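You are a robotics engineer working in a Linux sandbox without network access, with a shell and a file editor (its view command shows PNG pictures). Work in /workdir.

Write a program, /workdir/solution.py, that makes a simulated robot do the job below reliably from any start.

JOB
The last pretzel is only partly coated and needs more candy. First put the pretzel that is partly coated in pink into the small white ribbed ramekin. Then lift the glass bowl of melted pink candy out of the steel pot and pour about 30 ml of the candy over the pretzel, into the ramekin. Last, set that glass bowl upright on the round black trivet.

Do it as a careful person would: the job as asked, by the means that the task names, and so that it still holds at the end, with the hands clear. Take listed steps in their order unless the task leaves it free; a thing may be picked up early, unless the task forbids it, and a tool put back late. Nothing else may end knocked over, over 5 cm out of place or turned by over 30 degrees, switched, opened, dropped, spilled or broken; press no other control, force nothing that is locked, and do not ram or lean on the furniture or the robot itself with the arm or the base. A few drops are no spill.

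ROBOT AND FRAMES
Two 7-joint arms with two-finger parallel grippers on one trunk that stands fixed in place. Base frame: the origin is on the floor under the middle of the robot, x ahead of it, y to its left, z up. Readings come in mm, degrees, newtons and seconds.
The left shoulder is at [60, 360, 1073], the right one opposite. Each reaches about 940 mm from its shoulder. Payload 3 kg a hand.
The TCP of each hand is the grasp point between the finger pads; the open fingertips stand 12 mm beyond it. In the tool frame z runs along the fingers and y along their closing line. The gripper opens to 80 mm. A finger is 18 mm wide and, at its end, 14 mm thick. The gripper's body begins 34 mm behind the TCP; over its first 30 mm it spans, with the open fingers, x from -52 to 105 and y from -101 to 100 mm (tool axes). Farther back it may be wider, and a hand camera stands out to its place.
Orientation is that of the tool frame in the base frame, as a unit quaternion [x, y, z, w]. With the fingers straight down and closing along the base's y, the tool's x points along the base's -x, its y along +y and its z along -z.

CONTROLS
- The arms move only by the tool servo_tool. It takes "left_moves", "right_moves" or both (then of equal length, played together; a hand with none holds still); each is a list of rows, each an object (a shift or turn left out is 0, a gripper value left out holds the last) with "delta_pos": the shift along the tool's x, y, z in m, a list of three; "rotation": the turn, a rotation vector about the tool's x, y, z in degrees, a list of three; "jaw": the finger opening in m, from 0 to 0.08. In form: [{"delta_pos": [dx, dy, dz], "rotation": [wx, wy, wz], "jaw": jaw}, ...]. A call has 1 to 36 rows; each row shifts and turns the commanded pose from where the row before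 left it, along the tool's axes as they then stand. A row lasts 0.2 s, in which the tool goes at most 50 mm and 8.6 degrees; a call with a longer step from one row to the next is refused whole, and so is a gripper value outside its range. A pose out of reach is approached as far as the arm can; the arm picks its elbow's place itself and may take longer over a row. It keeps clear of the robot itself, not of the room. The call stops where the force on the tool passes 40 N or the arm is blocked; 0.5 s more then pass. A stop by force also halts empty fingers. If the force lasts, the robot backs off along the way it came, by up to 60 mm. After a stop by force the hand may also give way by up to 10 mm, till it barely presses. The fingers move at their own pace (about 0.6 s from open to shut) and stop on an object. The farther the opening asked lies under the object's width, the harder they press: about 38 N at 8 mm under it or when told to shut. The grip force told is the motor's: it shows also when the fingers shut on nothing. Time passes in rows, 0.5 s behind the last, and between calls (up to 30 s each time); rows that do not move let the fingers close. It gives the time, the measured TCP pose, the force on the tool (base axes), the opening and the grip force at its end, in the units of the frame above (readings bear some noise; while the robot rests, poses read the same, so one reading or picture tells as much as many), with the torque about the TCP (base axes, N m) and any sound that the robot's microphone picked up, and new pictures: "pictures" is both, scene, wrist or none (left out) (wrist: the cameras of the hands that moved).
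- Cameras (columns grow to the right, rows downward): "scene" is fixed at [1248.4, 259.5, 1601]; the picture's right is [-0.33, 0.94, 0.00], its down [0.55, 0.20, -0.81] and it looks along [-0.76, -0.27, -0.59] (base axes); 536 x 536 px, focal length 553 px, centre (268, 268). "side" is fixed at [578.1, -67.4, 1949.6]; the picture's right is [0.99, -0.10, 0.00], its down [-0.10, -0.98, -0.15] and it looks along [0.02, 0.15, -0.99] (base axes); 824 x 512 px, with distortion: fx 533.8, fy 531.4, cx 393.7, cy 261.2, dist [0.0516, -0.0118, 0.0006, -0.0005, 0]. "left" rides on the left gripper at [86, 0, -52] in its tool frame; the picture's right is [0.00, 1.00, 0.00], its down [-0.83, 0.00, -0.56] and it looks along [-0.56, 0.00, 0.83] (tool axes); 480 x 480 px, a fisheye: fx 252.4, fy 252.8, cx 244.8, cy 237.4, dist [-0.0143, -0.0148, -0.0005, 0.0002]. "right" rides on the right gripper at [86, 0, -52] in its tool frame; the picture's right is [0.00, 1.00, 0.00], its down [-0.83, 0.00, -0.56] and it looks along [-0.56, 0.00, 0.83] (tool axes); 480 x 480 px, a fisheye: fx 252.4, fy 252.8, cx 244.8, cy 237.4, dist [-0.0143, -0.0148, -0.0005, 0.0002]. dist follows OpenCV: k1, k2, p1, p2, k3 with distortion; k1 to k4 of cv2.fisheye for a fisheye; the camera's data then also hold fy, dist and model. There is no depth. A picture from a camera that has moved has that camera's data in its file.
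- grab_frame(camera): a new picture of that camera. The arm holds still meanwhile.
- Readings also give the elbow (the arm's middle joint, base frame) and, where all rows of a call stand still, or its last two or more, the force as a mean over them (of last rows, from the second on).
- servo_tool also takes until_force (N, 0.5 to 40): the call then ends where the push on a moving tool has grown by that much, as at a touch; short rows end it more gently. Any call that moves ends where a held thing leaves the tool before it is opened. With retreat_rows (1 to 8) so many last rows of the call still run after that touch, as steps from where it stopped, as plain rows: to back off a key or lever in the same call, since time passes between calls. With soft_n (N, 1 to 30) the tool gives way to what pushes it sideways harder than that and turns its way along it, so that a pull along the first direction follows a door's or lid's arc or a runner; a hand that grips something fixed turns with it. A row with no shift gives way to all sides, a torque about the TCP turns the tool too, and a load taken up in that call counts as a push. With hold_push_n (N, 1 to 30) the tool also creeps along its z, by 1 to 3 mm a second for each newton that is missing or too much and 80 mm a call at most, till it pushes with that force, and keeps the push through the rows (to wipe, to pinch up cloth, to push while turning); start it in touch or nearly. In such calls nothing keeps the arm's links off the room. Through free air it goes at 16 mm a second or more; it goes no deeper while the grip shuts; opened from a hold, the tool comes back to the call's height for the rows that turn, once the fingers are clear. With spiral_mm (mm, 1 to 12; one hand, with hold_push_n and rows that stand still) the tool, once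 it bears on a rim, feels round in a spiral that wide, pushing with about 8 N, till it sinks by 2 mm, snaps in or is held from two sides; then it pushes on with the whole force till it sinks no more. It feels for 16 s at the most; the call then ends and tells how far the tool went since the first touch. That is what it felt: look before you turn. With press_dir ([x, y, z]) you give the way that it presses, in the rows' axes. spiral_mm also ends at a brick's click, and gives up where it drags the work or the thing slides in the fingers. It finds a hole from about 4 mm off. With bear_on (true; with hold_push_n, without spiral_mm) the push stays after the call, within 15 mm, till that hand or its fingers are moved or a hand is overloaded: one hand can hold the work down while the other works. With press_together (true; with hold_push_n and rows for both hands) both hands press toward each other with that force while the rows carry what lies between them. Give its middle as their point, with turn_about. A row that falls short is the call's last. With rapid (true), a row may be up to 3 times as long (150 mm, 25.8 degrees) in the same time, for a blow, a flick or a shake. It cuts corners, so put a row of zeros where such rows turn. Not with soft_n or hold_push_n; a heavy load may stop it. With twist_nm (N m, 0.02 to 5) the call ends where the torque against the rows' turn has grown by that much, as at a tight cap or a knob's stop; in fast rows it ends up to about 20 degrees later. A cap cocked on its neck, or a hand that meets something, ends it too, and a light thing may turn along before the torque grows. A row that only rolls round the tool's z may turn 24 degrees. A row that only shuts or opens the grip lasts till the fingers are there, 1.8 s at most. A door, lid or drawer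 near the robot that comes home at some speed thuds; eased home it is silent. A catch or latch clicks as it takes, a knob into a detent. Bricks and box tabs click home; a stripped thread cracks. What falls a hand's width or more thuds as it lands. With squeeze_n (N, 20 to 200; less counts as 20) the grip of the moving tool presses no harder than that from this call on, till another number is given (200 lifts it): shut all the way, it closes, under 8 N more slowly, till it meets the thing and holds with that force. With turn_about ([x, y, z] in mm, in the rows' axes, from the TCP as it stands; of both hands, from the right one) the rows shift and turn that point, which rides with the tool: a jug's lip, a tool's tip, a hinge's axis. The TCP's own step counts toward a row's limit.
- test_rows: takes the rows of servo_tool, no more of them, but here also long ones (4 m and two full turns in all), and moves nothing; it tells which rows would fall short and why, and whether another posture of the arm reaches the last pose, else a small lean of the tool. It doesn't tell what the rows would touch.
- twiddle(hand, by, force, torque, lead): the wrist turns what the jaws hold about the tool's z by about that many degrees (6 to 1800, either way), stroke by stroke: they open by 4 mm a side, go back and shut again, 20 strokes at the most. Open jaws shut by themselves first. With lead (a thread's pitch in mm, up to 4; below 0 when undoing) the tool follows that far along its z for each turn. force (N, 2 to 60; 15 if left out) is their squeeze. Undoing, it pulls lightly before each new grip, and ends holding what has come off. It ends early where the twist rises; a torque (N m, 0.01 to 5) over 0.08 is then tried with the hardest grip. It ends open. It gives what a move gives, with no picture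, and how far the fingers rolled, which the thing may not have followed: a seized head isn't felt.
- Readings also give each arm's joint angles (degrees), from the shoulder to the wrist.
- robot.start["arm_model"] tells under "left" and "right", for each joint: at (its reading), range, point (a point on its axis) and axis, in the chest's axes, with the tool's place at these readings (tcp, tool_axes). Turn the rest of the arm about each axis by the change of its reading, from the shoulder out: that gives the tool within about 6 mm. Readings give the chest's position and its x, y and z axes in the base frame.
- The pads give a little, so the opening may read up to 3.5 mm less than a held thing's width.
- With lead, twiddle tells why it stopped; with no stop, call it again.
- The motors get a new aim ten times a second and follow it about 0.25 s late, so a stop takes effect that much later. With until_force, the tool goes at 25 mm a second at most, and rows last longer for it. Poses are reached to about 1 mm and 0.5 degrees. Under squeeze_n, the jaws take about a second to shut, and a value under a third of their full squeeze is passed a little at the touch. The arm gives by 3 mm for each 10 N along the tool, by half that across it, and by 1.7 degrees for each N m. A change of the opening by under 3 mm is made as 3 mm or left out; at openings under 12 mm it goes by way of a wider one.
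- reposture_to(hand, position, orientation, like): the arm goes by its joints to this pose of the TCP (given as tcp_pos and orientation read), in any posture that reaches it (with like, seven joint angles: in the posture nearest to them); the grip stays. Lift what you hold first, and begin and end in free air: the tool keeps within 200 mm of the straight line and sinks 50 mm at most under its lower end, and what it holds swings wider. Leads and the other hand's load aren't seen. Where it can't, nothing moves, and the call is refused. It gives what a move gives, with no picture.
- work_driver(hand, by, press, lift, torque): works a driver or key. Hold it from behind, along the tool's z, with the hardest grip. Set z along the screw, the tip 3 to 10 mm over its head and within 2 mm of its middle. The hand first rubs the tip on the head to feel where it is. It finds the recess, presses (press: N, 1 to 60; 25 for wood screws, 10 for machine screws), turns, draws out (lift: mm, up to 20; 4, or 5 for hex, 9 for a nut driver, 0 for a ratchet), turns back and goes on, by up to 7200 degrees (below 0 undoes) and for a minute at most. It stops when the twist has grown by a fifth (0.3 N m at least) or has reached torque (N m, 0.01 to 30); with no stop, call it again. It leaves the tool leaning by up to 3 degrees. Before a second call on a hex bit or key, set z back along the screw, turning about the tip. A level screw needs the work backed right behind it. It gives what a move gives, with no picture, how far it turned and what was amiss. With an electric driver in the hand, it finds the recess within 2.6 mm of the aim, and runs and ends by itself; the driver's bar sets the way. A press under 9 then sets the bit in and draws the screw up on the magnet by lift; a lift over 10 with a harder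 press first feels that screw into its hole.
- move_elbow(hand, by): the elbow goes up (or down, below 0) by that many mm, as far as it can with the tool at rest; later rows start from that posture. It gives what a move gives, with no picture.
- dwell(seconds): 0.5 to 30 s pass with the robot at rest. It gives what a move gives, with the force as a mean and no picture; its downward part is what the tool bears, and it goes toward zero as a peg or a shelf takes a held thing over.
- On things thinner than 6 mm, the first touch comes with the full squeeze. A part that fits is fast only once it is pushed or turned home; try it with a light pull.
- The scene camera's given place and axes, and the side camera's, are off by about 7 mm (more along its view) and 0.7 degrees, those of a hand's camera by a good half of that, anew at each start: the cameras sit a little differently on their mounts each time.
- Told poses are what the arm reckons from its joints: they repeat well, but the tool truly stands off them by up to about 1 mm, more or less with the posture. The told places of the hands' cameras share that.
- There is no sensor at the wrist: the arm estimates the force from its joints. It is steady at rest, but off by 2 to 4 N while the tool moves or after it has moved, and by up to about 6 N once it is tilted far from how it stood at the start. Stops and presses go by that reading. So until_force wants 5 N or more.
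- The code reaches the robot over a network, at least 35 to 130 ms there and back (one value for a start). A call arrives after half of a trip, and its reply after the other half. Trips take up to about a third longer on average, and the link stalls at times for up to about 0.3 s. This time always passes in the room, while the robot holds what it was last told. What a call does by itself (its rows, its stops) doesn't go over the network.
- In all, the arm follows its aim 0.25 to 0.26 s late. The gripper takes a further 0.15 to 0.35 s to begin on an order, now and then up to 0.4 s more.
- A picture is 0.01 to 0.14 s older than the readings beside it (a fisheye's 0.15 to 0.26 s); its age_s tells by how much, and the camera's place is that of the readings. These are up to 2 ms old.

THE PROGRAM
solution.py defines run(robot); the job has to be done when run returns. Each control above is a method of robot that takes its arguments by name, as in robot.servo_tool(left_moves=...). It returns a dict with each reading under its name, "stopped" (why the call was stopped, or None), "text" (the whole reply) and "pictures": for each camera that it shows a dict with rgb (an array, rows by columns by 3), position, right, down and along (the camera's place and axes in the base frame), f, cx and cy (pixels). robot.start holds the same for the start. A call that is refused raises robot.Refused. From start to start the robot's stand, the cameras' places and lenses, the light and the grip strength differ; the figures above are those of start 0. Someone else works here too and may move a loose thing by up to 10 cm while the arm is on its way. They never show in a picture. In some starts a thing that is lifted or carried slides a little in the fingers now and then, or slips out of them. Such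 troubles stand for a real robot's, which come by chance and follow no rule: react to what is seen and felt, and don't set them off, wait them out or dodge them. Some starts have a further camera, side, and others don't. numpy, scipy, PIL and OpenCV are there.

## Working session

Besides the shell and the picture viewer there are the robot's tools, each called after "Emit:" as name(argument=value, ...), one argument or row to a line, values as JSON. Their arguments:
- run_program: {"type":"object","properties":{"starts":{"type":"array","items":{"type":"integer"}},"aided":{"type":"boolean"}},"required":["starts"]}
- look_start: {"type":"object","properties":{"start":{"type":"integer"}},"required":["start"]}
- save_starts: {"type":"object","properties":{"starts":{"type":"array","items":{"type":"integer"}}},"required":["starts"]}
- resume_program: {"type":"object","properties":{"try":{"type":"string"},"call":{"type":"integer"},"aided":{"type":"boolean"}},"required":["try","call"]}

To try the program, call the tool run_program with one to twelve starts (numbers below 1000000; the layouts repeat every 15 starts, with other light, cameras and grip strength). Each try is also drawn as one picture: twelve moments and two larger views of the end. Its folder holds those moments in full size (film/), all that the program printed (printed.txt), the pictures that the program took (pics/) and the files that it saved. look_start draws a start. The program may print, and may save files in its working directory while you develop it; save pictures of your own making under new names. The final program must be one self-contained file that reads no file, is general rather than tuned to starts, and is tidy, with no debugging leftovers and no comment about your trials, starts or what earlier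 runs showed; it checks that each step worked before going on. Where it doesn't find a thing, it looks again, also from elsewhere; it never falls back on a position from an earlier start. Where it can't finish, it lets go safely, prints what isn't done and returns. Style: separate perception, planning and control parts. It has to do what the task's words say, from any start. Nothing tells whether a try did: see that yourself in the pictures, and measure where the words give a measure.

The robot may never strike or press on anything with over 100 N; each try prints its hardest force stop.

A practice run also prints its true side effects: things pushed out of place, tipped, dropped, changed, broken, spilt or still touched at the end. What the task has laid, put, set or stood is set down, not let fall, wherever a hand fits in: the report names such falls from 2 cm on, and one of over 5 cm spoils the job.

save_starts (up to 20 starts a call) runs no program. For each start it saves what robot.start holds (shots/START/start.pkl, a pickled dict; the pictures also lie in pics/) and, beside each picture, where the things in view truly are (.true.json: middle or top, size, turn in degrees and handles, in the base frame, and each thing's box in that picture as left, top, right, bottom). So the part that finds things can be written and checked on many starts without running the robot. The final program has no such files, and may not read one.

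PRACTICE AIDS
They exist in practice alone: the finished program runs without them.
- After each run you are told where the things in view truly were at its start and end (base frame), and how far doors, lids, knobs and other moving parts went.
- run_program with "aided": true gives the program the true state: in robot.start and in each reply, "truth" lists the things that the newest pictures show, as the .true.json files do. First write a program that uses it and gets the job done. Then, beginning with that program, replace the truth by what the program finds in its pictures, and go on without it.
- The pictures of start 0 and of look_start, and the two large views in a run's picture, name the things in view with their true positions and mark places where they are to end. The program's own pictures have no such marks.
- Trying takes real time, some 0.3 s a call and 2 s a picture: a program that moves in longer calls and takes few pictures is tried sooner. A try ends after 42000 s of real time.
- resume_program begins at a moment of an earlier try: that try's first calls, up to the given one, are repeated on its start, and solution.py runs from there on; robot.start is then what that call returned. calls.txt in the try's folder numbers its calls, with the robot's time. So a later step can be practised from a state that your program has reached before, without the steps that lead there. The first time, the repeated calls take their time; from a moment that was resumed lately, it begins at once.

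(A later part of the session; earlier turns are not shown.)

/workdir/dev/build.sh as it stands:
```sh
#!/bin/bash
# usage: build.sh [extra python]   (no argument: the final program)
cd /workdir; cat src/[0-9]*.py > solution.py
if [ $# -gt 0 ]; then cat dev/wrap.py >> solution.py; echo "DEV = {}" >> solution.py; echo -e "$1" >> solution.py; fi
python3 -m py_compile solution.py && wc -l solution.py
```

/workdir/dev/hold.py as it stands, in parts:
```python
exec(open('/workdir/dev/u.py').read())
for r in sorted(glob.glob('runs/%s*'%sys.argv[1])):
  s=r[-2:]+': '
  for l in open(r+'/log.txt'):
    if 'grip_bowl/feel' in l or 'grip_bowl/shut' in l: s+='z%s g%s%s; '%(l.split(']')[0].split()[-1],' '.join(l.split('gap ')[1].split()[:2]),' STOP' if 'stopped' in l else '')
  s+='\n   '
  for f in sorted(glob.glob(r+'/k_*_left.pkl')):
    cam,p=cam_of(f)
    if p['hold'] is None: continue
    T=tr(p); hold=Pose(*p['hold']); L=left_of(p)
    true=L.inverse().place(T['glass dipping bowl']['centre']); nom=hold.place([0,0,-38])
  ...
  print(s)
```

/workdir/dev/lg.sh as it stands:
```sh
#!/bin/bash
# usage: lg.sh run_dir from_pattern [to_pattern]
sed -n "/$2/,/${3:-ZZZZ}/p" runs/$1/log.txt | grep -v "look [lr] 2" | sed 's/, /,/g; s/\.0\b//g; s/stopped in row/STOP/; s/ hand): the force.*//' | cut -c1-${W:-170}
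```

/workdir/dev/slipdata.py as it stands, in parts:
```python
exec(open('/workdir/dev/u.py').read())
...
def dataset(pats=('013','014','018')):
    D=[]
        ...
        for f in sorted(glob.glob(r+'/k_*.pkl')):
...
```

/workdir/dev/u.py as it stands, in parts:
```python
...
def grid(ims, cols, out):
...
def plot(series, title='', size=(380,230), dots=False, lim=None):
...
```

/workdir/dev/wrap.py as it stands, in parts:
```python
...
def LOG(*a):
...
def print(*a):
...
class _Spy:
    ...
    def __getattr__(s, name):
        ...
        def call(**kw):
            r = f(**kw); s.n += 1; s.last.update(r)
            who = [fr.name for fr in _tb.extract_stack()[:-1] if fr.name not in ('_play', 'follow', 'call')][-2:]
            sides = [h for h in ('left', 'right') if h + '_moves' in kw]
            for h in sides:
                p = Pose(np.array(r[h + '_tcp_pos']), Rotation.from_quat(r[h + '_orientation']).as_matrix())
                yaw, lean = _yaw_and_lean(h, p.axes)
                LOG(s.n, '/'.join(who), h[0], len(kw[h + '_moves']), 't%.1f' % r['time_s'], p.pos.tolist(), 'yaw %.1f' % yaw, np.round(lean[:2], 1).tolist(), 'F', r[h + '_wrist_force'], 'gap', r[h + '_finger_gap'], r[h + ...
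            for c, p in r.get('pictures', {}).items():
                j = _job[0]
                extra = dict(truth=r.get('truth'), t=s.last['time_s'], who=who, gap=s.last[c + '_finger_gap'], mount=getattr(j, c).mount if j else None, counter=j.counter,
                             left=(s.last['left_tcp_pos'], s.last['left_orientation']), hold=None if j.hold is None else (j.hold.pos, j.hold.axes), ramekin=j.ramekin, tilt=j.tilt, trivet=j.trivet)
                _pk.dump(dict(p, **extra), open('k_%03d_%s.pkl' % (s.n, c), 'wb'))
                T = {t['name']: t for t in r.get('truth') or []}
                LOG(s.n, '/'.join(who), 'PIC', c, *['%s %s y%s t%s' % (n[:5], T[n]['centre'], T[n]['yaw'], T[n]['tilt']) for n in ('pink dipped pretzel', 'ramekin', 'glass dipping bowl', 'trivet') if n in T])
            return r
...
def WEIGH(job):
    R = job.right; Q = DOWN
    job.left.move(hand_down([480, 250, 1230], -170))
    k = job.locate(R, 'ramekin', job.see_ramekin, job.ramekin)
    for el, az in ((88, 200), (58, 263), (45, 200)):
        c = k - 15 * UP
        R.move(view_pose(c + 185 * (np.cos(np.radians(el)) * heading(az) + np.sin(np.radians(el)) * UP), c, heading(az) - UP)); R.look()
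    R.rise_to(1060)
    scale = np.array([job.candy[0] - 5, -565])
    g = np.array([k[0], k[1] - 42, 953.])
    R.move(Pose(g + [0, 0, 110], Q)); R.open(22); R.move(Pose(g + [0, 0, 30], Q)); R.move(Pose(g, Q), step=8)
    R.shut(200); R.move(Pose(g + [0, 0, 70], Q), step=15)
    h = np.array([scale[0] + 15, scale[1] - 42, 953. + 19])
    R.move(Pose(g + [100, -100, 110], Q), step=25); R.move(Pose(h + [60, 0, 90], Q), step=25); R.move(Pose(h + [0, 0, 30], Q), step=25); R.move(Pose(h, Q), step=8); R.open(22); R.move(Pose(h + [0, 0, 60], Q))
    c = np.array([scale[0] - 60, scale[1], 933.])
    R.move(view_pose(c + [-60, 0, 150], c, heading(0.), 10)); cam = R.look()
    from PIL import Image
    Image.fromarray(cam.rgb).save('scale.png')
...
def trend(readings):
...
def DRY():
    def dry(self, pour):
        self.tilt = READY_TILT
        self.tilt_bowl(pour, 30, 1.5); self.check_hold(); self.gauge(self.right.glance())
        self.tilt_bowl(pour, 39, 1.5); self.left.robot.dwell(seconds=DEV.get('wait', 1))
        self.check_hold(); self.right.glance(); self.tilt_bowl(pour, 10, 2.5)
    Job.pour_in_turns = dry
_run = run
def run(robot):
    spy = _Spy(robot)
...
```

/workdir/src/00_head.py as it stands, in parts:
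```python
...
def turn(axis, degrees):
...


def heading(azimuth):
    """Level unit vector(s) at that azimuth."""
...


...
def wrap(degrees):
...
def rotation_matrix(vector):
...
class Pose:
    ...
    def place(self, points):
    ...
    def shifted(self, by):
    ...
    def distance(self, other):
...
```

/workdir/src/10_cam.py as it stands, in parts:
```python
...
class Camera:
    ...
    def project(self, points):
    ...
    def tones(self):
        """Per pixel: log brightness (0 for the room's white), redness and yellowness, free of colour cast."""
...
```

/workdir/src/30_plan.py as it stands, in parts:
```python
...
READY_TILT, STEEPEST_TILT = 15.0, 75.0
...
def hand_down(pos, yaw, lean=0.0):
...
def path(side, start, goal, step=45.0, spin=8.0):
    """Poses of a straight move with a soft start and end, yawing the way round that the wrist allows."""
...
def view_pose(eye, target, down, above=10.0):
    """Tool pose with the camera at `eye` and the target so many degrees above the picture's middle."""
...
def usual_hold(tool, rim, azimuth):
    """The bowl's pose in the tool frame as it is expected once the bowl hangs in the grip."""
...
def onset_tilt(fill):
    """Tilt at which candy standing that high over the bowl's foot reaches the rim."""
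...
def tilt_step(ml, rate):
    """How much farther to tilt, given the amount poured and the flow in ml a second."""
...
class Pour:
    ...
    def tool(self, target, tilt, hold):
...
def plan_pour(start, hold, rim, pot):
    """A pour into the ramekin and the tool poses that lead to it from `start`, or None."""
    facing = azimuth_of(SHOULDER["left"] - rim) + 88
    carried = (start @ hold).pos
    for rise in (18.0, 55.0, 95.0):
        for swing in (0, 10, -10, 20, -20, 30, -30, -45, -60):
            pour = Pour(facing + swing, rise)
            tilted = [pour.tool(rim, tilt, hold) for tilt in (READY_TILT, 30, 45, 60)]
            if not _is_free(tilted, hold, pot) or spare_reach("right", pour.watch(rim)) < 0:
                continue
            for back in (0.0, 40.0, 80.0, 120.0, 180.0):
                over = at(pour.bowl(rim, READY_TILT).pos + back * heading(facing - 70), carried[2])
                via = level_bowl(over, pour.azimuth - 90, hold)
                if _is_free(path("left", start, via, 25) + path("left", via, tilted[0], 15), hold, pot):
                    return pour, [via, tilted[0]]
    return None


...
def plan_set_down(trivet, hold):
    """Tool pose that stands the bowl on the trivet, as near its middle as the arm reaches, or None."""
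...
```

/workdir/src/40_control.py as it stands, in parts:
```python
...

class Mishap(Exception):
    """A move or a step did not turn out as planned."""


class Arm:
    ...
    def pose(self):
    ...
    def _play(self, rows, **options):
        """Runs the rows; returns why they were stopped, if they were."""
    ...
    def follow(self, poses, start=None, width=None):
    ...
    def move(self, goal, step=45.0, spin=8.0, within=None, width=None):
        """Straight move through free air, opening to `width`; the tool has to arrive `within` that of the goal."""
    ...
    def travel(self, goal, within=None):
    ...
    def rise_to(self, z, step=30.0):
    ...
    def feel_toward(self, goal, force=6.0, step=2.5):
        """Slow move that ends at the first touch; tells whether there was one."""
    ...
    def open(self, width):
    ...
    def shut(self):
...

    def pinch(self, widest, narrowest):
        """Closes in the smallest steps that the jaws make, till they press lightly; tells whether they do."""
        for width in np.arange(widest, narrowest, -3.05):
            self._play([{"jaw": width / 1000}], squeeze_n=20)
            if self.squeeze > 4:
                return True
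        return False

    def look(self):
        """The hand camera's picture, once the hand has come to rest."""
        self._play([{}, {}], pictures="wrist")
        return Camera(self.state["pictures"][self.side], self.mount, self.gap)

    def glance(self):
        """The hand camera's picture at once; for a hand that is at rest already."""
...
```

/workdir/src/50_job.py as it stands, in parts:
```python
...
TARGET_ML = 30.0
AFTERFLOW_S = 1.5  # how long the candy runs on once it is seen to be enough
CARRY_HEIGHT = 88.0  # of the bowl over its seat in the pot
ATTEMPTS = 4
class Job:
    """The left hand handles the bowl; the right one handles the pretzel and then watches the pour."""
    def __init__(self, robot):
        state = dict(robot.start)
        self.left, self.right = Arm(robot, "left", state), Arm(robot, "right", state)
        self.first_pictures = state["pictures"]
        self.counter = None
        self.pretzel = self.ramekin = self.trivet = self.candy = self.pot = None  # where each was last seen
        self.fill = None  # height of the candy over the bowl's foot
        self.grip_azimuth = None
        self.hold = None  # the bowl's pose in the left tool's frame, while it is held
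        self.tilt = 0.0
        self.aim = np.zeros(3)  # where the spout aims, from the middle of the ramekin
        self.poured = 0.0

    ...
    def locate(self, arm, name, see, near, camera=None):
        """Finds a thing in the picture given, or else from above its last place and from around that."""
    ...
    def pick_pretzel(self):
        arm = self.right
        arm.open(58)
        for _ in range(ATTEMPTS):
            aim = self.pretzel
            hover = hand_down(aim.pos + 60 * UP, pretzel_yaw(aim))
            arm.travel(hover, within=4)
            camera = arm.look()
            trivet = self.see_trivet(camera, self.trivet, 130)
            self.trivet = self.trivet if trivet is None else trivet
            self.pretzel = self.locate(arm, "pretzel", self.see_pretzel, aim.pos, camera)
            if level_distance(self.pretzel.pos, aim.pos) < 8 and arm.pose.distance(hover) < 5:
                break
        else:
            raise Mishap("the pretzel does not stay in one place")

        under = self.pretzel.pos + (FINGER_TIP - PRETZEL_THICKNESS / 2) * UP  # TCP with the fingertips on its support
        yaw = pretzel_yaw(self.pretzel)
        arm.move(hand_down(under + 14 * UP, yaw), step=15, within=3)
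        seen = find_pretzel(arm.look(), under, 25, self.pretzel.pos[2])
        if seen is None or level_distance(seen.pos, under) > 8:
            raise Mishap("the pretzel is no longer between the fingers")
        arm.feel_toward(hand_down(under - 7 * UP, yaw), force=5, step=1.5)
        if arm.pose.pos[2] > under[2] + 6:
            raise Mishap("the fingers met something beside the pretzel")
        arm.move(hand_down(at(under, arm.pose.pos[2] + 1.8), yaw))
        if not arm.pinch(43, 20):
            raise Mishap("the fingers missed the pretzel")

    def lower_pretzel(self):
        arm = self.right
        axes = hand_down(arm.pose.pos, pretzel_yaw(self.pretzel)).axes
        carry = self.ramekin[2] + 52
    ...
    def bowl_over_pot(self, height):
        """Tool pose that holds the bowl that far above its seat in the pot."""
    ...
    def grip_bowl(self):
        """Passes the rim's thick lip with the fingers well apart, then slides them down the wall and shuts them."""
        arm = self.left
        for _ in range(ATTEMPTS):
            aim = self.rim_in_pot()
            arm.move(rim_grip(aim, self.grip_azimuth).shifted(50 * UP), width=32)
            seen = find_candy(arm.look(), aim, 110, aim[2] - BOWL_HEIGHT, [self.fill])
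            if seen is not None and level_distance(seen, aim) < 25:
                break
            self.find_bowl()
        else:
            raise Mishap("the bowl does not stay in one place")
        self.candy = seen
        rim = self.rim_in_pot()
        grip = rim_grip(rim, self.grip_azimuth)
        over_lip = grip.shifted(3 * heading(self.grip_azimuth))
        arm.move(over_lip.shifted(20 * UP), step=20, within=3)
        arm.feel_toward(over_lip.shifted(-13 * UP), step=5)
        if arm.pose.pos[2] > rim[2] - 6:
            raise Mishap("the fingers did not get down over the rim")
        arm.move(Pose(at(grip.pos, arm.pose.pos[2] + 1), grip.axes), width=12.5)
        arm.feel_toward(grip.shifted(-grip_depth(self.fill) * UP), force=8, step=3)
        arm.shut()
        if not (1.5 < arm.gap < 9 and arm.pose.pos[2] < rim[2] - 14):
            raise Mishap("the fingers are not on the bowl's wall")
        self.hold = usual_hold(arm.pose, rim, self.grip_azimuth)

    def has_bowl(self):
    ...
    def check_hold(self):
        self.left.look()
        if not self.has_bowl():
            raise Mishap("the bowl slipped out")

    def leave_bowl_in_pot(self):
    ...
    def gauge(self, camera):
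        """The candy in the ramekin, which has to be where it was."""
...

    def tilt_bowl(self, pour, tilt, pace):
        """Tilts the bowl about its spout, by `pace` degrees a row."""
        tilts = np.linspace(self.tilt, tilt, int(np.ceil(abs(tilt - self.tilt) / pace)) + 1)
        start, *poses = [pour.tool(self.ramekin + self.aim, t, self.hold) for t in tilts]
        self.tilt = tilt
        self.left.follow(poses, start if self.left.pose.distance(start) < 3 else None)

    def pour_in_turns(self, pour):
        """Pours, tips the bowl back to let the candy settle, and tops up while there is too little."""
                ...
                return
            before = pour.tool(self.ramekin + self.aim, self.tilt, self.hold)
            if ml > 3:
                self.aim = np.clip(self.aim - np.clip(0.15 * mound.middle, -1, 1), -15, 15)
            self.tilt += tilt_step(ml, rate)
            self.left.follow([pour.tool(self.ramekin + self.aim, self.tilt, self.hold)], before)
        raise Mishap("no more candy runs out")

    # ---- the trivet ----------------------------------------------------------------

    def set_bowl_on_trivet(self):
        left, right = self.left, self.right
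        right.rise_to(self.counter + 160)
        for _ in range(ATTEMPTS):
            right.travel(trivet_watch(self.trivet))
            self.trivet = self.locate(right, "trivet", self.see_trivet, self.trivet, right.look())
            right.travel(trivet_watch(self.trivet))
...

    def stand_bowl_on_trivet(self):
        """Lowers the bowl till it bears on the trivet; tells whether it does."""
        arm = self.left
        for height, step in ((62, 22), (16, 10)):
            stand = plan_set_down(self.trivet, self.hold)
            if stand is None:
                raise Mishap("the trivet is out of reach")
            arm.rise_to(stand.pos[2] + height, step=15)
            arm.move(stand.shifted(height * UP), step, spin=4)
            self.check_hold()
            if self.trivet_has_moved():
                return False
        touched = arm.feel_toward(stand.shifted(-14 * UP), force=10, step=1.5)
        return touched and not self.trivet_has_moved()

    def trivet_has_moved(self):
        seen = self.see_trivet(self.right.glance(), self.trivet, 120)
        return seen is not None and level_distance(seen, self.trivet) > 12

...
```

```bash
cd /workdir && cat > src/24_held.py <<'E'
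# ======================================================================================
# Perception: the bowl in the hand
# ======================================================================================

# The bowl's frame lies in the middle of its rim, with x toward the grip, y toward the spout and z up.
# In the holding hand's camera the pink ends at these arcs: radius, height, azimuths, pink above (1) or below (-1).
BOWL_BORDERS = [(65.0, -4.5, (-35, -100), 1),  # top of the rim
                (74.0, -6.0, (-35, -100), -1),  # its underside
                (66.0, -63.0, (-10, -60), 1)]  # the foot
FIRM_GAP = 5.8  # opening of a firm grip on the bowl's wall
GIVE_PER_MM = 3.0  # how far the bowl has turned between the pads for each mm that it prises them apart


def _border_contrast(camera, hold, slips, border):
    """For each slip, how clearly the picture shows the border where that slip puts it (0 to 1)."""
    radius, z, azimuths, pink_side = border
    points = radius * heading(np.linspace(*azimuths, 24)) + z * UP
    here, along, pinkward = (camera.project((camera.tool @ hold).place(p))
                             for p in (points, points @ turn(UP, 1), points + pink_side * UP))
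    across = (along - here)[:, ::-1] * [1, -1]
    across *= (5 * np.sign((across * (pinkward - here)).sum(1)) / np.linalg.norm(across, axis=1))[:, None]
    turns = rotation_matrix(slips[:, [0, 2, 1]] * [1, 0, 1])
    in_tool = np.einsum("sij,pj->spi", turns, hold.place(points)) + slips[:, None, 2:] * UP
    pixels = camera.project(camera.tool.place(in_tool))
    redness = cv2.GaussianBlur(np.clip((camera.tones[..., RED] - 0.03) / 0.19, 0, 1), (0, 0), 2.5)
    inner, outer, free = (cv2.remap(image, (pixels + way * across).astype(np.float32), None, cv2.INTER_LINEAR)
                          for image, way in ((redness, 1), (redness, -1), (camera.free, 0)))
    return ((inner - outer) * free).mean(1)


def measure_hold(camera, usual):
    """The bowl's pose in the tool frame, from the picture and the opening of the hand that holds it.

    From its `usual` pose the bowl may have dipped and twisted between the pads and slid along the fingers.
    Its weight dips it while it is level and twists it once it is tilted.
    """
    tilt = np.degrees(np.arcsin(abs((camera.tool @ usual).axes[2, 1])))
    give = GIVE_PER_MM * max(camera.gap - FIRM_GAP, 0) * heading(min(2 * tilt, 80.0))[:2]
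    slips = np.mgrid[-4.5:5:1.5, -4.5:5:1.5, -5:20].reshape(3, -1).T + np.append(give, 0)
    score = sum(_border_contrast(camera, usual, slips, border) for border in BOWL_BORDERS)
    score -= 0.1 * np.linalg.norm(slips[:, :2] - give, axis=1) + 0.005 * np.abs(slips[:, 2])
    dip, twist, slide = slips[score.argmax()] if score.max() > 0.4 else (*give, 0.0)
    return Pose(slide * UP, rotation_matrix([dip, 0.0, twist])) @ usual


E
python3 - <<'E'
def sub(f,a,b,n=1):
    s=open(f).read(); assert s.count(a)>=1,(f,a); s=s.replace(a,b) if n==0 else s.replace(a,b,n); open(f,'w').write(s)
f='src/40_control.py'
s=open(f).read(); a=s.index('    def pinch('); b=s.index('    def look(')
s=s[:a]+'''    def pinch(self, width, narrowest):
        """Closes from that width in small steps, to a light grip that spares a brittle thing; tells if it has one."""
        while width > narrowest:
            self._play([{"jaw": width / 1000}], squeeze_n=20)
            if self.squeeze > LIGHT_GRIP - 4:
                return True
            step = (LIGHT_GRIP - self.squeeze) / PAD_STIFFNESS
            if step < LEAST_JAW_STEP:
                self.open(width + LEAST_JAW_STEP)
            width -= min(step, LEAST_JAW_STEP)
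        return False

'''+s[b:]
s=s.replace('''

class Mishap(''','''
LIGHT_GRIP = 13.0  # N
PAD_STIFFNESS = 4.0  # N for each mm that the opening shrinks
LEAST_JAW_STEP = 3.05


class Mishap(''')
open(f,'w').write(s)
f='src/50_job.py'
sub(f,'''            raise Mishap("the fingers missed the pretzel")
''','''            raise Mishap("the fingers missed the pretzel")
        arm.move(arm.pose.shifted(6 * UP), step=3)
        if arm.squeeze < 4 and not arm.pinch(arm.gap - LEAST_JAW_STEP - 0.5, 20):
            raise Mishap("the pretzel slipped out")
''')
sub(f,'''        self.hold = usual_hold(arm.pose, rim, self.grip_azimuth)
''','''        self.hold = self.usual_hold = usual_hold(arm.pose, rim, self.grip_azimuth)
''')
sub(f,'''        self.hold = None  # the bowl's pose in the left tool's frame, while it is held
''','''        self.hold = None  # the bowl's pose in the left tool's frame, while it is held
        self.usual_hold = None  # what that would be had the bowl not slipped
''')
sub(f,'''        self.left.look()
        if not self.has_bowl():
            raise Mishap("the bowl slipped out")
''','''        """Makes sure of the bowl and notes how it now lies in the fingers."""
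        camera = self.left.look()
        if not self.has_bowl():
            raise Mishap("the bowl slipped out")
        self.hold = measure_hold(camera, self.usual_hold)
''')
sub(f,'''                self.check_hold()
                return
''','''                self.check_hold()
                self.left.move(self.bowl_over_pot(CARRY_HEIGHT), step=8, spin=3)
                return
''')
sub(f,'''        start, *poses = [pour.tool(self.ramekin + self.aim, t, self.hold) for t in tilts]
        self.tilt = tilt
        self.left.follow(poses, start if self.left.pose.distance(start) < 3 else None)
''','''        start, *poses = [pour.tool(self.ramekin + self.aim, t, self.hold) for t in tilts]
        self.left.move(start, step=6, spin=2)
        self.tilt = tilt
        self.left.follow(poses)
''')
s=open(f).read(); a=s.index('    def tilt_bowl('); b=s.index('    # ---- the trivet')
s=s[:a]+'''    def pouring_pose(self, pour, tilt):
        return pour.tool(self.ramekin + self.aim, tilt, self.hold)

    def tilt_bowl(self, pour, tilt, pace):
        """Tilts the bowl about its spout, by `pace` degrees a row, and then allows for any slip in the fingers."""
        tilts = np.linspace(self.tilt, tilt, int(np.ceil(abs(tilt - self.tilt) / pace)) + 1)
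        self.tilt = tilt
        first, *rest = [self.pouring_pose(pour, t) for t in tilts]
        self.left.follow(path("left", self.left.pose, first, step=6, spin=2)[:-1] + [first] + rest)
        self.check_hold()
        self.left.move(self.pouring_pose(pour, tilt), step=5, spin=2)

    def pour_in_turns(self, pour):
        """Pours, tips the bowl back to let the candy settle, and tops up while there is too little."""
        self.tilt = READY_TILT
        brink = onset_tilt(self.fill) - 5 + self.poured / 10
        try:
            for _ in range(ATTEMPTS + 2):
                self.tilt_bowl(pour, brink, 1.5)
                self.let_candy_run(pour)
                brink = self.tilt - 2.5
                self.tilt_bowl(pour, self.tilt - 12, 4)
                self.poured = float(np.median([self.gauge(self.right.look()).ml for _ in range(3)]))
                if self.poured > TARGET_ML - 3.5:
                    return
            raise Mishap("too little candy runs out")
        finally:
            if self.has_bowl():
                self.tilt_bowl(pour, READY_TILT - 5, 2.5)

    def let_candy_run(self, pour):
        """Tilts on slowly, keeping the stream on the middle of the ramekin, till enough is on its way."""
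        gap, readings = self.left.gap, []
        while abs(self.left.gap - gap) < 1.2:
            mound = self.gauge(self.right.glance())
            readings.append((self.left.state["time_s"], mound.ml))
            ml, rate = trend(readings)
            self.poured = max(self.poured, ml)
            if ml + AFTERFLOW_S * rate > TARGET_ML:
                return
            if self.tilt > STEEPEST_TILT:
                raise Mishap("no more candy runs out")
            before = self.pouring_pose(pour, self.tilt)
            if ml > 3 and rate > 0.2:
                self.aim = np.clip(self.aim - np.clip(0.15 * mound.middle, -1, 1), -15, 15)
            self.tilt += tilt_step(ml, rate)
            self.left.follow([self.pouring_pose(pour, self.tilt)], before)

'''+s[b:]
a=s.index('    def stand_bowl_on_trivet('); b=s.index('    def trivet_has_moved(')
s=s[:a]+'''    def bowl_over_trivet(self, height):
        stand = plan_set_down(self.trivet, self.hold)
        if stand is None:
            raise Mishap("the trivet is out of reach")
        return stand.shifted(height * UP)

    def stand_bowl_on_trivet(self):
        """Lowers the bowl till it bears on the trivet; tells whether it does."""
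        arm = self.left
        arm.rise_to(self.bowl_over_trivet(65).pos[2], step=15)
        for height, step in ((65, 22), (24, 10)):
            arm.move(self.bowl_over_trivet(height), step, spin=4)
            self.check_hold()
            if self.trivet_has_moved():
                return False
        arm.move(self.bowl_over_trivet(12), step=6, spin=2)
        touched = arm.feel_toward(self.bowl_over_trivet(-14), force=10, step=1.5)
        return touched and not self.trivet_has_moved()

'''+s[b:]
open(f,'w').write(s)
sub('src/30_plan.py','for rise in (18.0, 55.0, 95.0)','for rise in (22.0, 55.0, 95.0)')
sub('dev/wrap.py',"hold=None if j.hold is None else (j.hold.pos, j.hold.axes)","hold=None if j.hold is None else (j.usual_hold.pos, j.usual_hold.axes), held=None if j.hold is None else (j.hold.pos, j.hold.axes), aim=j.aim")
sub('dev/wrap.py',"    R = job.right; Q = DOWN\n","    R = job.right; Q = DOWN; R.open(22)\n")
sub('dev/wrap.py',"        R.move(view_pose(c + 185","        R.travel(view_pose(c + 185")
sub('dev/wrap.py',"R.move(Pose(g + [0, 0, 110], Q));","R.travel(Pose(g + [0, 0, 110], Q));")
sub('dev/wrap.py',"R.shut(200)","R.shut()")
sub('dev/wrap.py',"((88, 200), (58, 263), (45, 200))","((58, 263), (35, 263), (88, 180), (35, 180))")
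sub('dev/wrap.py',"    job.left.move(hand_down([480, 250, 1230], -170))\n    k = job.locate(R, 'ramekin', job.see_ramekin, job.ramekin)\n","    k = job.ramekin\n")
sub('dev/wrap.py',"    R.rise_to(1060)\n","    R.rise_to(1080); k = job.locate(R, 'ramekin', job.see_ramekin, job.ramekin)\n")
sub('dev/wrap.py',"        R.travel(view_pose(c + 185","        R.rise_to(1080); R.travel(view_pose(c + 185")
sub('dev/wrap.py',"scale = np.array([job.candy[0] - 5, -565])","scale = np.array([_x0[0] + 25, -565])")
sub('dev/wrap.py',"_run = run\n","_x0 = [0]\n_sv = Job.survey\ndef _sv2(self):\n    _sv(self); _x0[0] = 560 + 50 * round((self.trivet[0] - 560) / 50)\n    if 'targets' in DEV:\n        globals()['TARGET_ML'] = DEV['targets'][int(self.counter * 1e6) % len(DEV['targets'])]; LOG('TARGET', TARGET_ML)\nJob.survey = _sv2\n_run = run\n")
E
sed -i 's/(35, 263)/(42, 263)/; s/(35, 180)/(42, 180)/' dev/wrap.py
cat > /tmp/a.py <<'E'
exec(open('/workdir/dev/slipdata.py').read())
es=[]
for d in dataset():
    if d['side']!='left': continue
    t0=time.time(); h=measure_hold(d['cam'],d['hold']); dt=time.time()-t0
    es.append(np.linalg.norm((d['L']@h).place([0,0,-38])-d['centre']))
print(dt,np.percentile(es,[50,90,100]))
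E
python3 /tmp/a.py; dev/build.sh "DEV['weigh']=1; DEV['targets']=[22,28,34]"
```

```text
0.09581446647644043 [1.84 3.89 7.66]
1385 solution.py
```

Emit:
run_program(
  starts=[24,28,30,31],
  aided=true,
)

```text
start 24: the program ran to its end; ended at 265 s after 212 calls; force stops 1, the hardest at 48 N; side effects: dipped broken; candy bowl is still touched; picture: runs/020_start24/film.png
truly, at the start (base frame, mm): pink dipped pretzel middle [660.0, -209.0, 937.0], turned -90.0 degrees; ramekin middle [750.0, -60.0, 938.0], turned -90.0 degrees; glass dipping bowl middle [690.0, 277.0, 1038.0], turned -90.0 degrees; trivet middle [660.0, -210.0, 924.0], turned -90.0 degrees; steamer insert middle [699.0, 280.0, 1025.0], turned -79.0 degrees; small glass bowl middle [668.0, 105.0, 934.0], turned -90.0 degrees; steel pot middle [698.0, 280.0, 988.0], turned -80.0 degrees; ribbed spoon middle [681.0, 20.0, 923.0], turned -6.0 degrees; parchment sheet middle [741.0, 26.0, 917.0], its own corners [[589.0, 300.0, 915.0], [596.0, -271.0, 926.0], [890.0, -192.0, 945.0], [894.0, 300.0, 915.0]], 99% lying open; parchment box lid middle [883.0, -237.0, 956.0], turned to -0.0 degrees (shut 0.0, open 150.0); parchment paper box middle [883.0, -237.0, 935.0], turned -143.0 degrees; kitchen towel middle [739.0, 395.0, 917.0], its own corners [[573.0, 566.0, 917.0], [619.0, 198.0, 917.0], [903.0, 224.0, 917.0], [865.0, 588.0, 917.0]], 100% lying open
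truly, at the end (base frame, mm): pink dipped pretzel middle [750.0, -61.0, 928.0], turned -89.0 degrees; ramekin middle [750.0, -60.0, 938.0], turned -90.0 degrees; glass dipping bowl middle [687.0, -193.0, 970.0], turned -26.0 degrees; trivet middle [660.0, -209.0, 924.0], turned -90.0 degrees; parchment box lid middle [883.0, -237.0, 956.0], turned to -0.0 degrees (shut 0.0, open 150.0); parchment paper box middle [883.0, -237.0, 935.0], turned -143.0 degrees; ribbed spoon middle [681.0, 20.0, 923.0], turned -6.0 degrees; parchment sheet middle [743.0, 27.0, 918.0], its own corners [[589.0, 300.0, 915.0], [606.0, -272.0, 926.0], [886.0, -165.0, 953.0], [894.0, 300.0, 915.0]], 96% lying open; steamer insert middle [699.0, 280.0, 1025.0], turned -79.0 degrees; small glass bowl middle [668.0, 104.0, 934.0], turned -91.0 degrees; steel pot middle [698.0, 279.0, 988.0], turned -79.0 degrees; spoon rest middle [970.0, 0.0, 929.0], turned 0.0 degrees; dial middle [920.0, -430.0, 963.0], turned to 0.0 degrees (shut 0.0, open 355.0); kitchen timer middle [920.0, -430.0, 932.0], turned -105.0 degrees; candy-coated spoon middle [968.0, -7.0, 934.0], turned 1.0 degrees; kitchen towel middle [739.0, 395.0, 917.0], its own corners [[573.0, 566.0, 917.0], [619.0, 198.0, 918.0], [903.0, 224.0, 917.0], [865.0, 588.0, 917.0]], 100% lying open
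truly, parts that move: parchment box lid turns from 0 (shut) to 150 (open) degrees: -0 at the start, -0 to -0 on the way, -0 at the end; dial turns from 0 (shut) to 355 (open) degrees: 0 at the start, 0 to 0 on the way, 0 at the end; kitchen scale tare button slides from 0 (shut) to 2 (open) mm: -0 at the start, -0 to -0 on the way, -0 at the end
Trying the pretzel again: the right arm was stopped: stopped in row 2 (right hand): the held thing left the tool; the commanded pose is now the measured one.
Done, with about 34 ml of candy poured.
_to(1080); R.travel(view_pose(c + 185 * (np.cos(np.radians(el)) * heading(az) + np.sin(np.radians(el)) * UP), c, heading(az) - UP)); R.look()
                     ~~~~~~~~^^^^^^^^^^^^^^^^^^^^^^^^^^^^^^^^^^^^^^^^^^^^^^^^^^^^^^^^^^^^^^^^^^^^^^^^^^^^^^^^^^^^^^^^^^^^^^^^^^^^^^^^^^^^^^^^
  File "solution.py", line 825, in travel
    self.move(last, within=within)
    ~~~~~~~~~^^^^^^^^^^^^^^^^^^^^^
  File "solution.py", line 815, in move
    self.follow(path(self.side, self.pose, goal, step, spin), width=width)
    ~~~~~~~~~~~^^^^^^^^^^^^^^^^^^^^^^^^^^^^^^^^^^^^^^^^^^^^^^^^^^^^^^^^^^^
  File "solution.py", line 811, in follow
    raise Mishap(f"the {self.side} arm was stopped: {stopped}")
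<run_path>.Mishap: the right arm was stopped: stopped in row 12 (right hand): the force on the tool passed its limit at 48 N (the readings are from after the stop); the commanded pose is now the measured one

start 28: the program ran to its end; ended at 239 s after 188 calls; force stops 1, the hardest at 40 N; side effects: candy bowl is still touched; picture: runs/020_start28/film.png
truly, at the start (base frame, mm): pink dipped pretzel middle [610.0, -209.0, 937.0], turned -90.0 degrees; ramekin middle [700.0, -60.0, 938.0], turned -90.0 degrees; glass dipping bowl middle [640.0, 277.0, 1038.0], turned -90.0 degrees; trivet middle [610.0, -210.0, 924.0], turned -90.0 degrees; steamer insert middle [649.0, 280.0, 1025.0], turned -79.0 degrees; steel pot middle [648.0, 280.0, 988.0], turned -80.0 degrees; small glass bowl middle [618.0, 105.0, 934.0], turned -90.0 degrees; parchment box lid middle [833.0, -237.0, 956.0], turned to -0.0 degrees (shut 0.0, open 150.0); kitchen towel middle [689.0, 395.0, 917.0], its own corners [[523.0, 566.0, 917.0], [569.0, 198.0, 917.0], [853.0, 224.0, 917.0], [815.0, 588.0, 917.0]], 100% lying open; kitchen scale middle [635.0, -565.0, 924.0], turned -90.0 degrees; ribbed spoon middle [631.0, 20.0, 923.0], turned -6.0 degrees; parchment paper box middle [833.0, -237.0, 935.0], turned -143.0 degrees; parchment sheet middle [691.0, 26.0, 917.0], its own corners [[539.0, 300.0, 915.0], [546.0, -271.0, 926.0], [840.0, -191.0, 947.0], [844.0, 300.0, 915.0]], 99% lying open; kitchen scale tare button middle [549.0, -620.0, 934.0], slid to -0.0 (shut 0.0, open 2.0); dial middle [870.0, -430.0, 963.0], turned to 0.0 degrees (shut 0.0, open 355.0)
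truly, at the end (base frame, mm): pink dipped pretzel middle [700.0, -63.0, 928.0], turned -89.0 degrees; ramekin middle [700.0, -61.0, 938.0], turned -91.0 degrees; glass dipping bowl middle [619.0, -207.0, 970.0], turned -25.0 degrees; trivet middle [610.0, -210.0, 924.0], turned -90.0 degrees; parchment box lid middle [833.0, -237.0, 956.0], turned to -0.0 degrees (shut 0.0, open 150.0); parchment paper box middle [833.0, -237.0, 935.0], turned -143.0 degrees; ribbed spoon middle [631.0, 20.0, 923.0], turned -6.0 degrees; parchment sheet middle [692.0, 26.0, 917.0], its own corners [[539.0, 300.0, 915.0], [547.0, -272.0, 926.0], [841.0, -187.0, 941.0], [844.0, 300.0, 915.0]], 99% lying open; steamer insert middle [649.0, 280.0, 1025.0], turned -80.0 degrees; steel pot middle [648.0, 279.0, 988.0], turned -80.0 degrees; small glass bowl middle [618.0, 105.0, 934.0], turned -90.0 degrees; spoon rest middle [920.0, 0.0, 929.0], turned 0.0 degrees; dial middle [870.0, -430.0, 963.0], turned to 0.0 degrees (shut 0.0, open 355.0); kitchen timer middle [870.0, -430.0, 932.0], turned -105.0 degrees; candy-coated spoon middle [918.0, -8.0, 934.0], turned 1.0 degrees; kitchen towel middle [689.0, 395.0, 917.0], its own corners [[523.0, 566.0, 917.0], [569.0, 198.0, 917.0], [853.0, 224.0, 917.0], [815.0, 588.0, 917.0]], 100% lying open
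truly, parts that move: parchment box lid turns from 0 (shut) to 150 (open) degrees: -0 at the start, -0 to -0 on the way, -0 at the end; kitchen scale tare button slides from 0 (shut) to 2 (open) mm: -0 at the start, -0 to -0 on the way, -0 at the end; dial turns from 0 (shut) to 355 (open) degrees: 0 at the start, 0 to 0 on the way, 0 at the end; third island drawer slides from 0 (shut) to 420 (open) mm: 0 at the start, 0 to 0 on the way, 0 at the end
Done, with about 61 ml of candy poured.
_to(1080); R.travel(view_pose(c + 185 * (np.cos(np.radians(el)) * heading(az) + np.sin(np.radians(el)) * UP), c, heading(az) - UP)); R.look()
                     ~~~~~~~~^^^^^^^^^^^^^^^^^^^^^^^^^^^^^^^^^^^^^^^^^^^^^^^^^^^^^^^^^^^^^^^^^^^^^^^^^^^^^^^^^^^^^^^^^^^^^^^^^^^^^^^^^^^^^^^^
  File "solution.py", line 825, in travel
    self.move(last, within=within)
    ~~~~~~~~~^^^^^^^^^^^^^^^^^^^^^
  File "solution.py", line 815, in move
    self.follow(path(self.side, self.pose, goal, step, spin), width=width)
    ~~~~~~~~~~~^^^^^^^^^^^^^^^^^^^^^^^^^^^^^^^^^^^^^^^^^^^^^^^^^^^^^^^^^^^
  File "solution.py", line 811, in follow
    raise Mishap(f"the {self.side} arm was stopped: {stopped}")
<run_path>.Mishap: the right arm was stopped: stopped in row 12 (right hand): the force on the tool passed its limit at 40 N (the readings are from after the stop); the commanded pose is now the measured one

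start 30: the program ran to its end; ended at 263 s after 202 calls; force stops 1, the hardest at 40 N; side effects: candy bowl is still touched; picture: runs/020_start30/film.png
truly, at the start (base frame, mm): pink dipped pretzel middle [660.0, -209.0, 937.0], turned -90.0 degrees; ramekin middle [750.0, -60.0, 938.0], turned -90.0 degrees; glass dipping bowl middle [690.0, 277.0, 1038.0], turned -90.0 degrees; trivet middle [660.0, -210.0, 924.0], turned -90.0 degrees; steamer insert middle [699.0, 280.0, 1025.0], turned -79.0 degrees; steel pot middle [698.0, 280.0, 988.0], turned -80.0 degrees; small glass bowl middle [668.0, 105.0, 934.0], turned -90.0 degrees; ribbed spoon middle [681.0, 20.0, 923.0], turned -6.0 degrees; parchment sheet middle [741.0, 26.0, 917.0], its own corners [[589.0, 300.0, 915.0], [596.0, -271.0, 926.0], [889.0, -190.0, 950.0], [894.0, 300.0, 915.0]], 99% lying open
truly, at the end (base frame, mm): pink dipped pretzel middle [749.0, -61.0, 928.0], turned -93.0 degrees; ramekin middle [750.0, -60.0, 938.0], turned -90.0 degrees; glass dipping bowl middle [664.0, -213.0, 970.0], turned -21.0 degrees; trivet middle [660.0, -210.0, 924.0], turned -90.0 degrees; parchment box lid middle [883.0, -237.0, 956.0], turned to -0.0 degrees (shut 0.0, open 150.0); parchment paper box middle [883.0, -237.0, 935.0], turned -143.0 degrees; ribbed spoon middle [681.0, 20.0, 923.0], turned -6.0 degrees; parchment sheet middle [742.0, 26.0, 917.0], its own corners [[589.0, 300.0, 915.0], [597.0, -272.0, 926.0], [888.0, -184.0, 951.0], [894.0, 300.0, 915.0]], 99% lying open; steamer insert middle [699.0, 280.0, 1025.0], turned -79.0 degrees; small glass bowl middle [668.0, 105.0, 934.0], turned -90.0 degrees; steel pot middle [698.0, 279.0, 988.0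], turned -79.0 degrees; dial middle [920.0, -430.0, 963.0], turned to 0.0 degrees (shut 0.0, open 355.0); spoon rest middle [970.0, 0.0, 929.0], turned 0.0 degrees; kitchen timer middle [920.0, -430.0, 932.0], turned -105.0 degrees; candy-coated spoon middle [968.0, -8.0, 934.0], turned 1.0 degrees; fourth island drawer middle [783.0, -422.0, 778.0], slid to 0.0 (shut 0.0, open 420.0)
truly, parts that move: parchment box lid turns from 0 (shut) to 150 (open) degrees: -0 at the start, -0 to -0 on the way, -0 at the end; dial turns from 0 (shut) to 355 (open) degrees: 0 at the start, 0 to 0 on the way, 0 at the end; fourth island drawer slides from 0 (shut) to 420 (open) mm: 0 at the start, 0 to 0 on the way, 0 at the end; third island drawer slides from 0 (shut) to 420 (open) mm: 0 at the start, 0 to 0 on the way, 0 at the end; kitchen scale tare button slides from 0 (shut) to 2 (open) mm: -0 at the start, -0 to -0 on the way, -0 at the end
Done, with about 31 ml of candy poured.
_to(1080); R.travel(view_pose(c + 185 * (np.cos(np.radians(el)) * heading(az) + np.sin(np.radians(el)) * UP), c, heading(az) - UP)); R.look()
                     ~~~~~~~~^^^^^^^^^^^^^^^^^^^^^^^^^^^^^^^^^^^^^^^^^^^^^^^^^^^^^^^^^^^^^^^^^^^^^^^^^^^^^^^^^^^^^^^^^^^^^^^^^^^^^^^^^^^^^^^^
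  File "solution.py", line 825, in travel
    self.move(last, within=within)
    ~~~~~~~~~^^^^^^^^^^^^^^^^^^^^^
  File "solution.py", line 815, in move
    self.follow(path(self.side, self.pose, goal, step, spin), width=width)
    ~~~~~~~~~~~^^^^^^^^^^^^^^^^^^^^^^^^^^^^^^^^^^^^^^^^^^^^^^^^^^^^^^^^^^^
  File "solution.py", line 811, in follow
    raise Mishap(f"the {self.side} arm was stopped: {stopped}")
<run_path>.Mishap: the right arm was stopped: stopped in row 12 (right hand): the force on the tool passed its limit at 40 N (the readings are from after the stop); the commanded pose is now the measured one

start 31: the program ran to its end; ended at 233 s after 186 calls; force stops 1, the hardest at 40 N; side effects: candy bowl is still touched; picture: runs/020_start31/film.png
truly, at the start (base frame, mm): pink dipped pretzel middle [560.0, -209.0, 937.0], turned -90.0 degrees; ramekin middle [650.0, -60.0, 938.0], turned -90.0 degrees; glass dipping bowl middle [590.0, 277.0, 1038.0], turned -90.0 degrees; trivet middle [560.0, -210.0, 924.0], turned -90.0 degrees; steamer insert middle [599.0, 280.0, 1025.0], turned -79.0 degrees; steel pot middle [598.0, 280.0, 988.0], turned -80.0 degrees; small glass bowl middle [568.0, 105.0, 934.0], turned -90.0 degrees; ribbed spoon middle [581.0, 20.0, 923.0], turned -6.0 degrees; kitchen towel middle [639.0, 395.0, 917.0], its own corners [[473.0, 566.0, 917.0], [519.0, 198.0, 917.0], [803.0, 224.0, 917.0], [765.0, 588.0, 917.0]], 100% lying open; parchment sheet middle [641.0, 26.0, 917.0], its own corners [[489.0, 300.0, 915.0], [496.0, -271.0, 926.0], [790.0, -191.0, 947.0], [794.0, 300.0, 915.0]], 99% lying open; parchment box lid middle [783.0, -237.0, 956.0], turned to -0.0 degrees (shut 0.0, open 150.0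); plain pretzel middle [874.0, 357.0, 945.0], turned -155.0 degrees; plain pretzel middle [873.0, 370.0, 937.0], turned 142.0 degrees; plain pretzel middle [862.0, 403.0, 942.0], turned -61.0 degrees; plain pretzel middle [861.0, 412.0, 946.0], turned 18.0 degrees
truly, at the end (base frame, mm): pink dipped pretzel middle [649.0, -62.0, 928.0], turned -88.0 degrees; ramekin middle [649.0, -61.0, 938.0], turned -90.0 degrees; glass dipping bowl middle [564.0, -215.0, 970.0], turned -29.0 degrees; trivet middle [560.0, -210.0, 924.0], turned -90.0 degrees; parchment box lid middle [783.0, -237.0, 956.0], turned to -0.0 degrees (shut 0.0, open 150.0); parchment paper box middle [783.0, -237.0, 935.0], turned -143.0 degrees; steamer insert middle [599.0, 280.0, 1025.0], turned -80.0 degrees; ribbed spoon middle [581.0, 20.0, 923.0], turned -6.0 degrees; parchment sheet middle [641.0, 26.0, 917.0], its own corners [[489.0, 300.0, 915.0], [496.0, -272.0, 926.0], [785.0, -183.0, 958.0], [794.0, 300.0, 915.0]], 99% lying open; steel pot middle [598.0, 279.0, 988.0], turned -80.0 degrees; small glass bowl middle [568.0, 105.0, 934.0], turned -90.0 degrees; kitchen towel middle [639.0, 395.0, 917.0], its own corners [[473.0, 566.0, 917.0], [519.0, 198.0, 917.0], [803.0, 224.0, 917.0], [765.0, 588.0, 917.0]], 100% lying open; dial middle [820.0, -430.0, 963.0], turned to 0.0 degrees (shut 0.0, open 355.0); kitchen timer middle [820.0, -430.0, 932.0], turned -105.0 degrees; spoon rest middle [870.0, 0.0, 929.0], turned 0.0 degrees; candy-coated spoon middle [868.0, -8.0, 934.0], turned 1.0 degrees
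truly, parts that move: parchment box lid turns from 0 (shut) to 150 (open) degrees: -0 at the start, -0 to -0 on the way, -0 at the end; dial turns from 0 (shut) to 355 (open) degrees: 0 at the start, 0 to 0 on the way, 0 at the end; kitchen scale tare button slides from 0 (shut) to 2 (open) mm: -0 at the start, -0 to -0 on the way, -0 at the end
Done, with about 43 ml of candy poured.
_to(1080); R.travel(view_pose(c + 185 * (np.cos(np.radians(el)) * heading(az) + np.sin(np.radians(el)) * UP), c, heading(az) - UP)); R.look()
                     ~~~~~~~~^^^^^^^^^^^^^^^^^^^^^^^^^^^^^^^^^^^^^^^^^^^^^^^^^^^^^^^^^^^^^^^^^^^^^^^^^^^^^^^^^^^^^^^^^^^^^^^^^^^^^^^^^^^^^^^^
  File "solution.py", line 825, in travel
    self.move(last, within=within)
    ~~~~~~~~~^^^^^^^^^^^^^^^^^^^^^
  File "solution.py", line 815, in move
    self.follow(path(self.side, self.pose, goal, step, spin), width=width)
    ~~~~~~~~~~~^^^^^^^^^^^^^^^^^^^^^^^^^^^^^^^^^^^^^^^^^^^^^^^^^^^^^^^^^^^
  File "solution.py", line 811, in follow
    raise Mishap(f"the {self.side} arm was stopped: {stopped}")
<run_path>.Mishap: the right arm was stopped: stopped in row 12 (right hand): the force on the tool passed its limit at 40 N (the readings are from after the stop); the commanded pose is now the measured one
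```

```bash
cd /workdir; F='s/ramek \[[^]]*\] y[-0-9]* t[0-9]* //; s/ trive.*//; s/ spare [-0-9]*//'; W=220 dev/lg.sh 020_start24 "^22 " "lower_pretzel.open" | sed "$F; s/glass.*//; s/ yaw.* F / F/" | grep -v "travel\|gap [345][0-9.]* 0\(\.[12]\)\? $" | cut -c1-120; for s in 28 30 31; do grep -h "pinch" runs/020_start$s/log.txt | sed 's/.*gap \([0-9.]* [0-9.]*\).*/\1;/' | tr '\n' ' ';  grep -h "lower_pretzel/feel" runs/020_start$s/log.txt | sed 's/.*gap \([0-9.]* [0-9.]*\).*/end \1;/'; done; grep TARGET runs/020*/log.txt; python3 dev/hold.py 020
```

```text
22 pick_pretzel/feel_toward r 17 t57.2 [659.2,-207,945.7] F[0.1,-0.4,-0.2] gap 58 0 STOP 13 (right
28 pick_pretzel/pinch r 1 t64.3 [659.8,-207.9,947.7] F[-1,1.2,-0.9] gap 31.2 9.8 
29 pick_pretzel/move r 4 t65.1 [659.8,-207.8,950.2] F[-0.8,0.6,-0.8] gap 30.4 0 STOP 2 (right hand): the held thing left
PRINT Trying the pretzel again: the right arm was stopped: STOP 2 (right hand): the held thing left the tool; the comman
30 rise_to/move r 5 t66.7 [659.8,-207.8,1019.8] F[-0.3,0.3,-2.2] gap 30.8 0.7 
34 locate/look PIC right pink  [659,-209,937] y-91 t0 
35 put_pretzel_into_ramekin/glance PIC right pink  [659,-209,937] y-91 t0 
38 pick_pretzel/look PIC right pink  [659,-209,937] y-91 t0 
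40 pick_pretzel/look PIC right pink  [659,-209,937] y-91 t0 
41 pick_pretzel/feel_toward r 17 t85.8 [658.3,-206.4,945.5] F[0.4,0.6,-0.2] gap 57.6 0 STOP 14 (right
47 pick_pretzel/pinch r 1 t93.2 [658.6,-206.8,947.3] F[-0.4,1.6,-1.4] gap 30.8 0.8 
48 pick_pretzel/pinch r 1 t94.1 [658.6,-206.8,947.2] F[-0.6,1.5,-1.6] gap 29 7.8 
50 pick_pretzel/pinch r 1 t96.3 [658.6,-206.8,947.2] F[-0.6,1.5,-1.7] gap 28.4 5.9 
51 pinch/open r 1 t97.1 [658.6,-206.8,947.2] F[-0.5,1.4,-1.6] gap 28.4 5.7 
52 pick_pretzel/pinch r 1 t98.2 [658.6,-206.8,947.2] F[-0.4,1.7,-1.7] gap 27.6 13.9 
53 pick_pretzel/move r 4 t99.6 [658.7,-206.6,953] F[0.1,-0.1,-1.4] gap 27.6 14 
54 rise_to/move r 5 t101.1 [658.1,-206.8,1012.2] F[-1.2,0.8,-1.4] gap 27.6 13.7 
55 lower_pretzel/move r 8 t103.4 [750.8,-60.3,1012.2] F[-1,-0.1,-0.8] gap 27.6 14.5 
56 lower_pretzel/look PIC right pink  [750,-60,1002] y-89 t0 
57 lower_pretzel/move r 4 t105.8 [749.8,-61.2,985.2] F[-0.4,0.2,-0.4] gap 27.6 13.6 
58 lower_pretzel/feel_toward r 12 t108.8 [750.1,-61.5,949.4] F[0.3,-0.7,0.1] gap 27.6 13.6 
43.0 0.0; 40.0 0.1; 37.0 0.1; 34.0 0.1; 30.5 8.8; 33.5 0.2; 31.0 4.5; 34.0 0.0; 30.0 10.1; end 30.0 10.1;
42.9 0.2; 40.0 0.1; 37.1 0.0; 34.2 0.8; 32.3 3.4; 34.2 0.0; 31.4 9.8; end 31.4 9.7;
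43.0 0.0; 39.9 0.2; 37.0 0.0; 34.0 0.0; 31.9 2.1; 35.1 0.0; 30.9 6.7; 30.9 6.6; 30.2 11.0; end 30.2 10.6;
runs/020_start24/log.txt:TARGET 34
runs/020_start28/log.txt:TARGET 34
runs/020_start30/log.txt:TARGET 34
runs/020_start31/log.txt:TARGET 28
24: z1062.9 g32.0 0.1; z1049.2 g12.0 0.1; z1049.4 g6.2 34.5; 
   g5.6 t3/1 [-1,0,-3]; g5.6 t15/15 [-1,1,-3]; g5.6 t39/39 [0,1,-3]; g5.6 t36/36 [-1,1,-3]; g5.6 t10/10 [-1,1,-3]; g5.6 t1/0 [-1,1,-3]; g5.6 t1/0 [0,0,-3]; 
28: z1063.9 g32.5 0.1; z1050.2 g12.5 0.2; z1050.3 g6.5 30.6; 
   g5.5 t1/1 [-1,0,0]; g5.8 t15/15 [-1,0,1]; g5.8 t40/40 [-2,0,0]; g6.0 t36/36 [-4,0,0]; g5.8 t10/10 [0,0,1]; g5.5 t1/0 [0,0,5]; g5.5 t1/0 [0,-1,5]; 
30: z1064.6 g32.3 0.1; z1050.9 g12.2 0.2; z1050.4 g6.7 21.2; 
   g8.6 t8/1 [2,-2,11]; g9.6 t15/18 [-1,-5,14]; g9.6 t36/40 [-16,-3,5]; g9.0 t37/41 [-17,-3,2]; g9.3 t11/10 [-1,-4,12]; g9.3 t1/12 [-1,-4,14]; g9.3 t1/12 [-1,-4,13]; 
31: z1065.0 g31.5 0.0; z1051.6 g12.6 0.1; z1051.6 g6.5 23.7; 
   g6.5 t2/1 [0,-1,5]; g7.3 t15/15 [0,-2,8]; g7.6 t38/40 [-12,-2,1]; g7.6 t36/38 [-12,-2,1]; g7.3 t10/9 [0,-3,8]; g7.6 t0/6 [0,-2,8]; g7.6 t1/7 [1,-2,8]; 
```

```bash
cd /workdir && cat > dev/pourplot.py <<'E'
exec(open('/workdir/dev/u.py').read())
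ims=[]
for r in sorted(glob.glob('runs/%s*'%sys.argv[1])):
    P=np.array([[float(x) for x in (l.split()[2],l.split()[4],l.split()[6],l.split()[8],l.split()[10])]+eval(l.split('aim')[1]) for l in open(r+'/log.txt') if l.startswith('POUR')])
    if not len(P): continue
    t=P[:,0]-P[0,0]
    ims.append(plot([(t,P[:,2]),(t,P[:,3]),(t,P[:,4]*5),(t,(P[:,1]-35)*2),(t,P[:,5]),(t,P[:,6])],r[5:]+' raw ml 5rate 2(tilt-35) aim',size=(400,260)))
grid(ims,min(len(ims),4),'v/a.png')
E
python3 dev/pourplot.py 020
```

```text
(no output)
```

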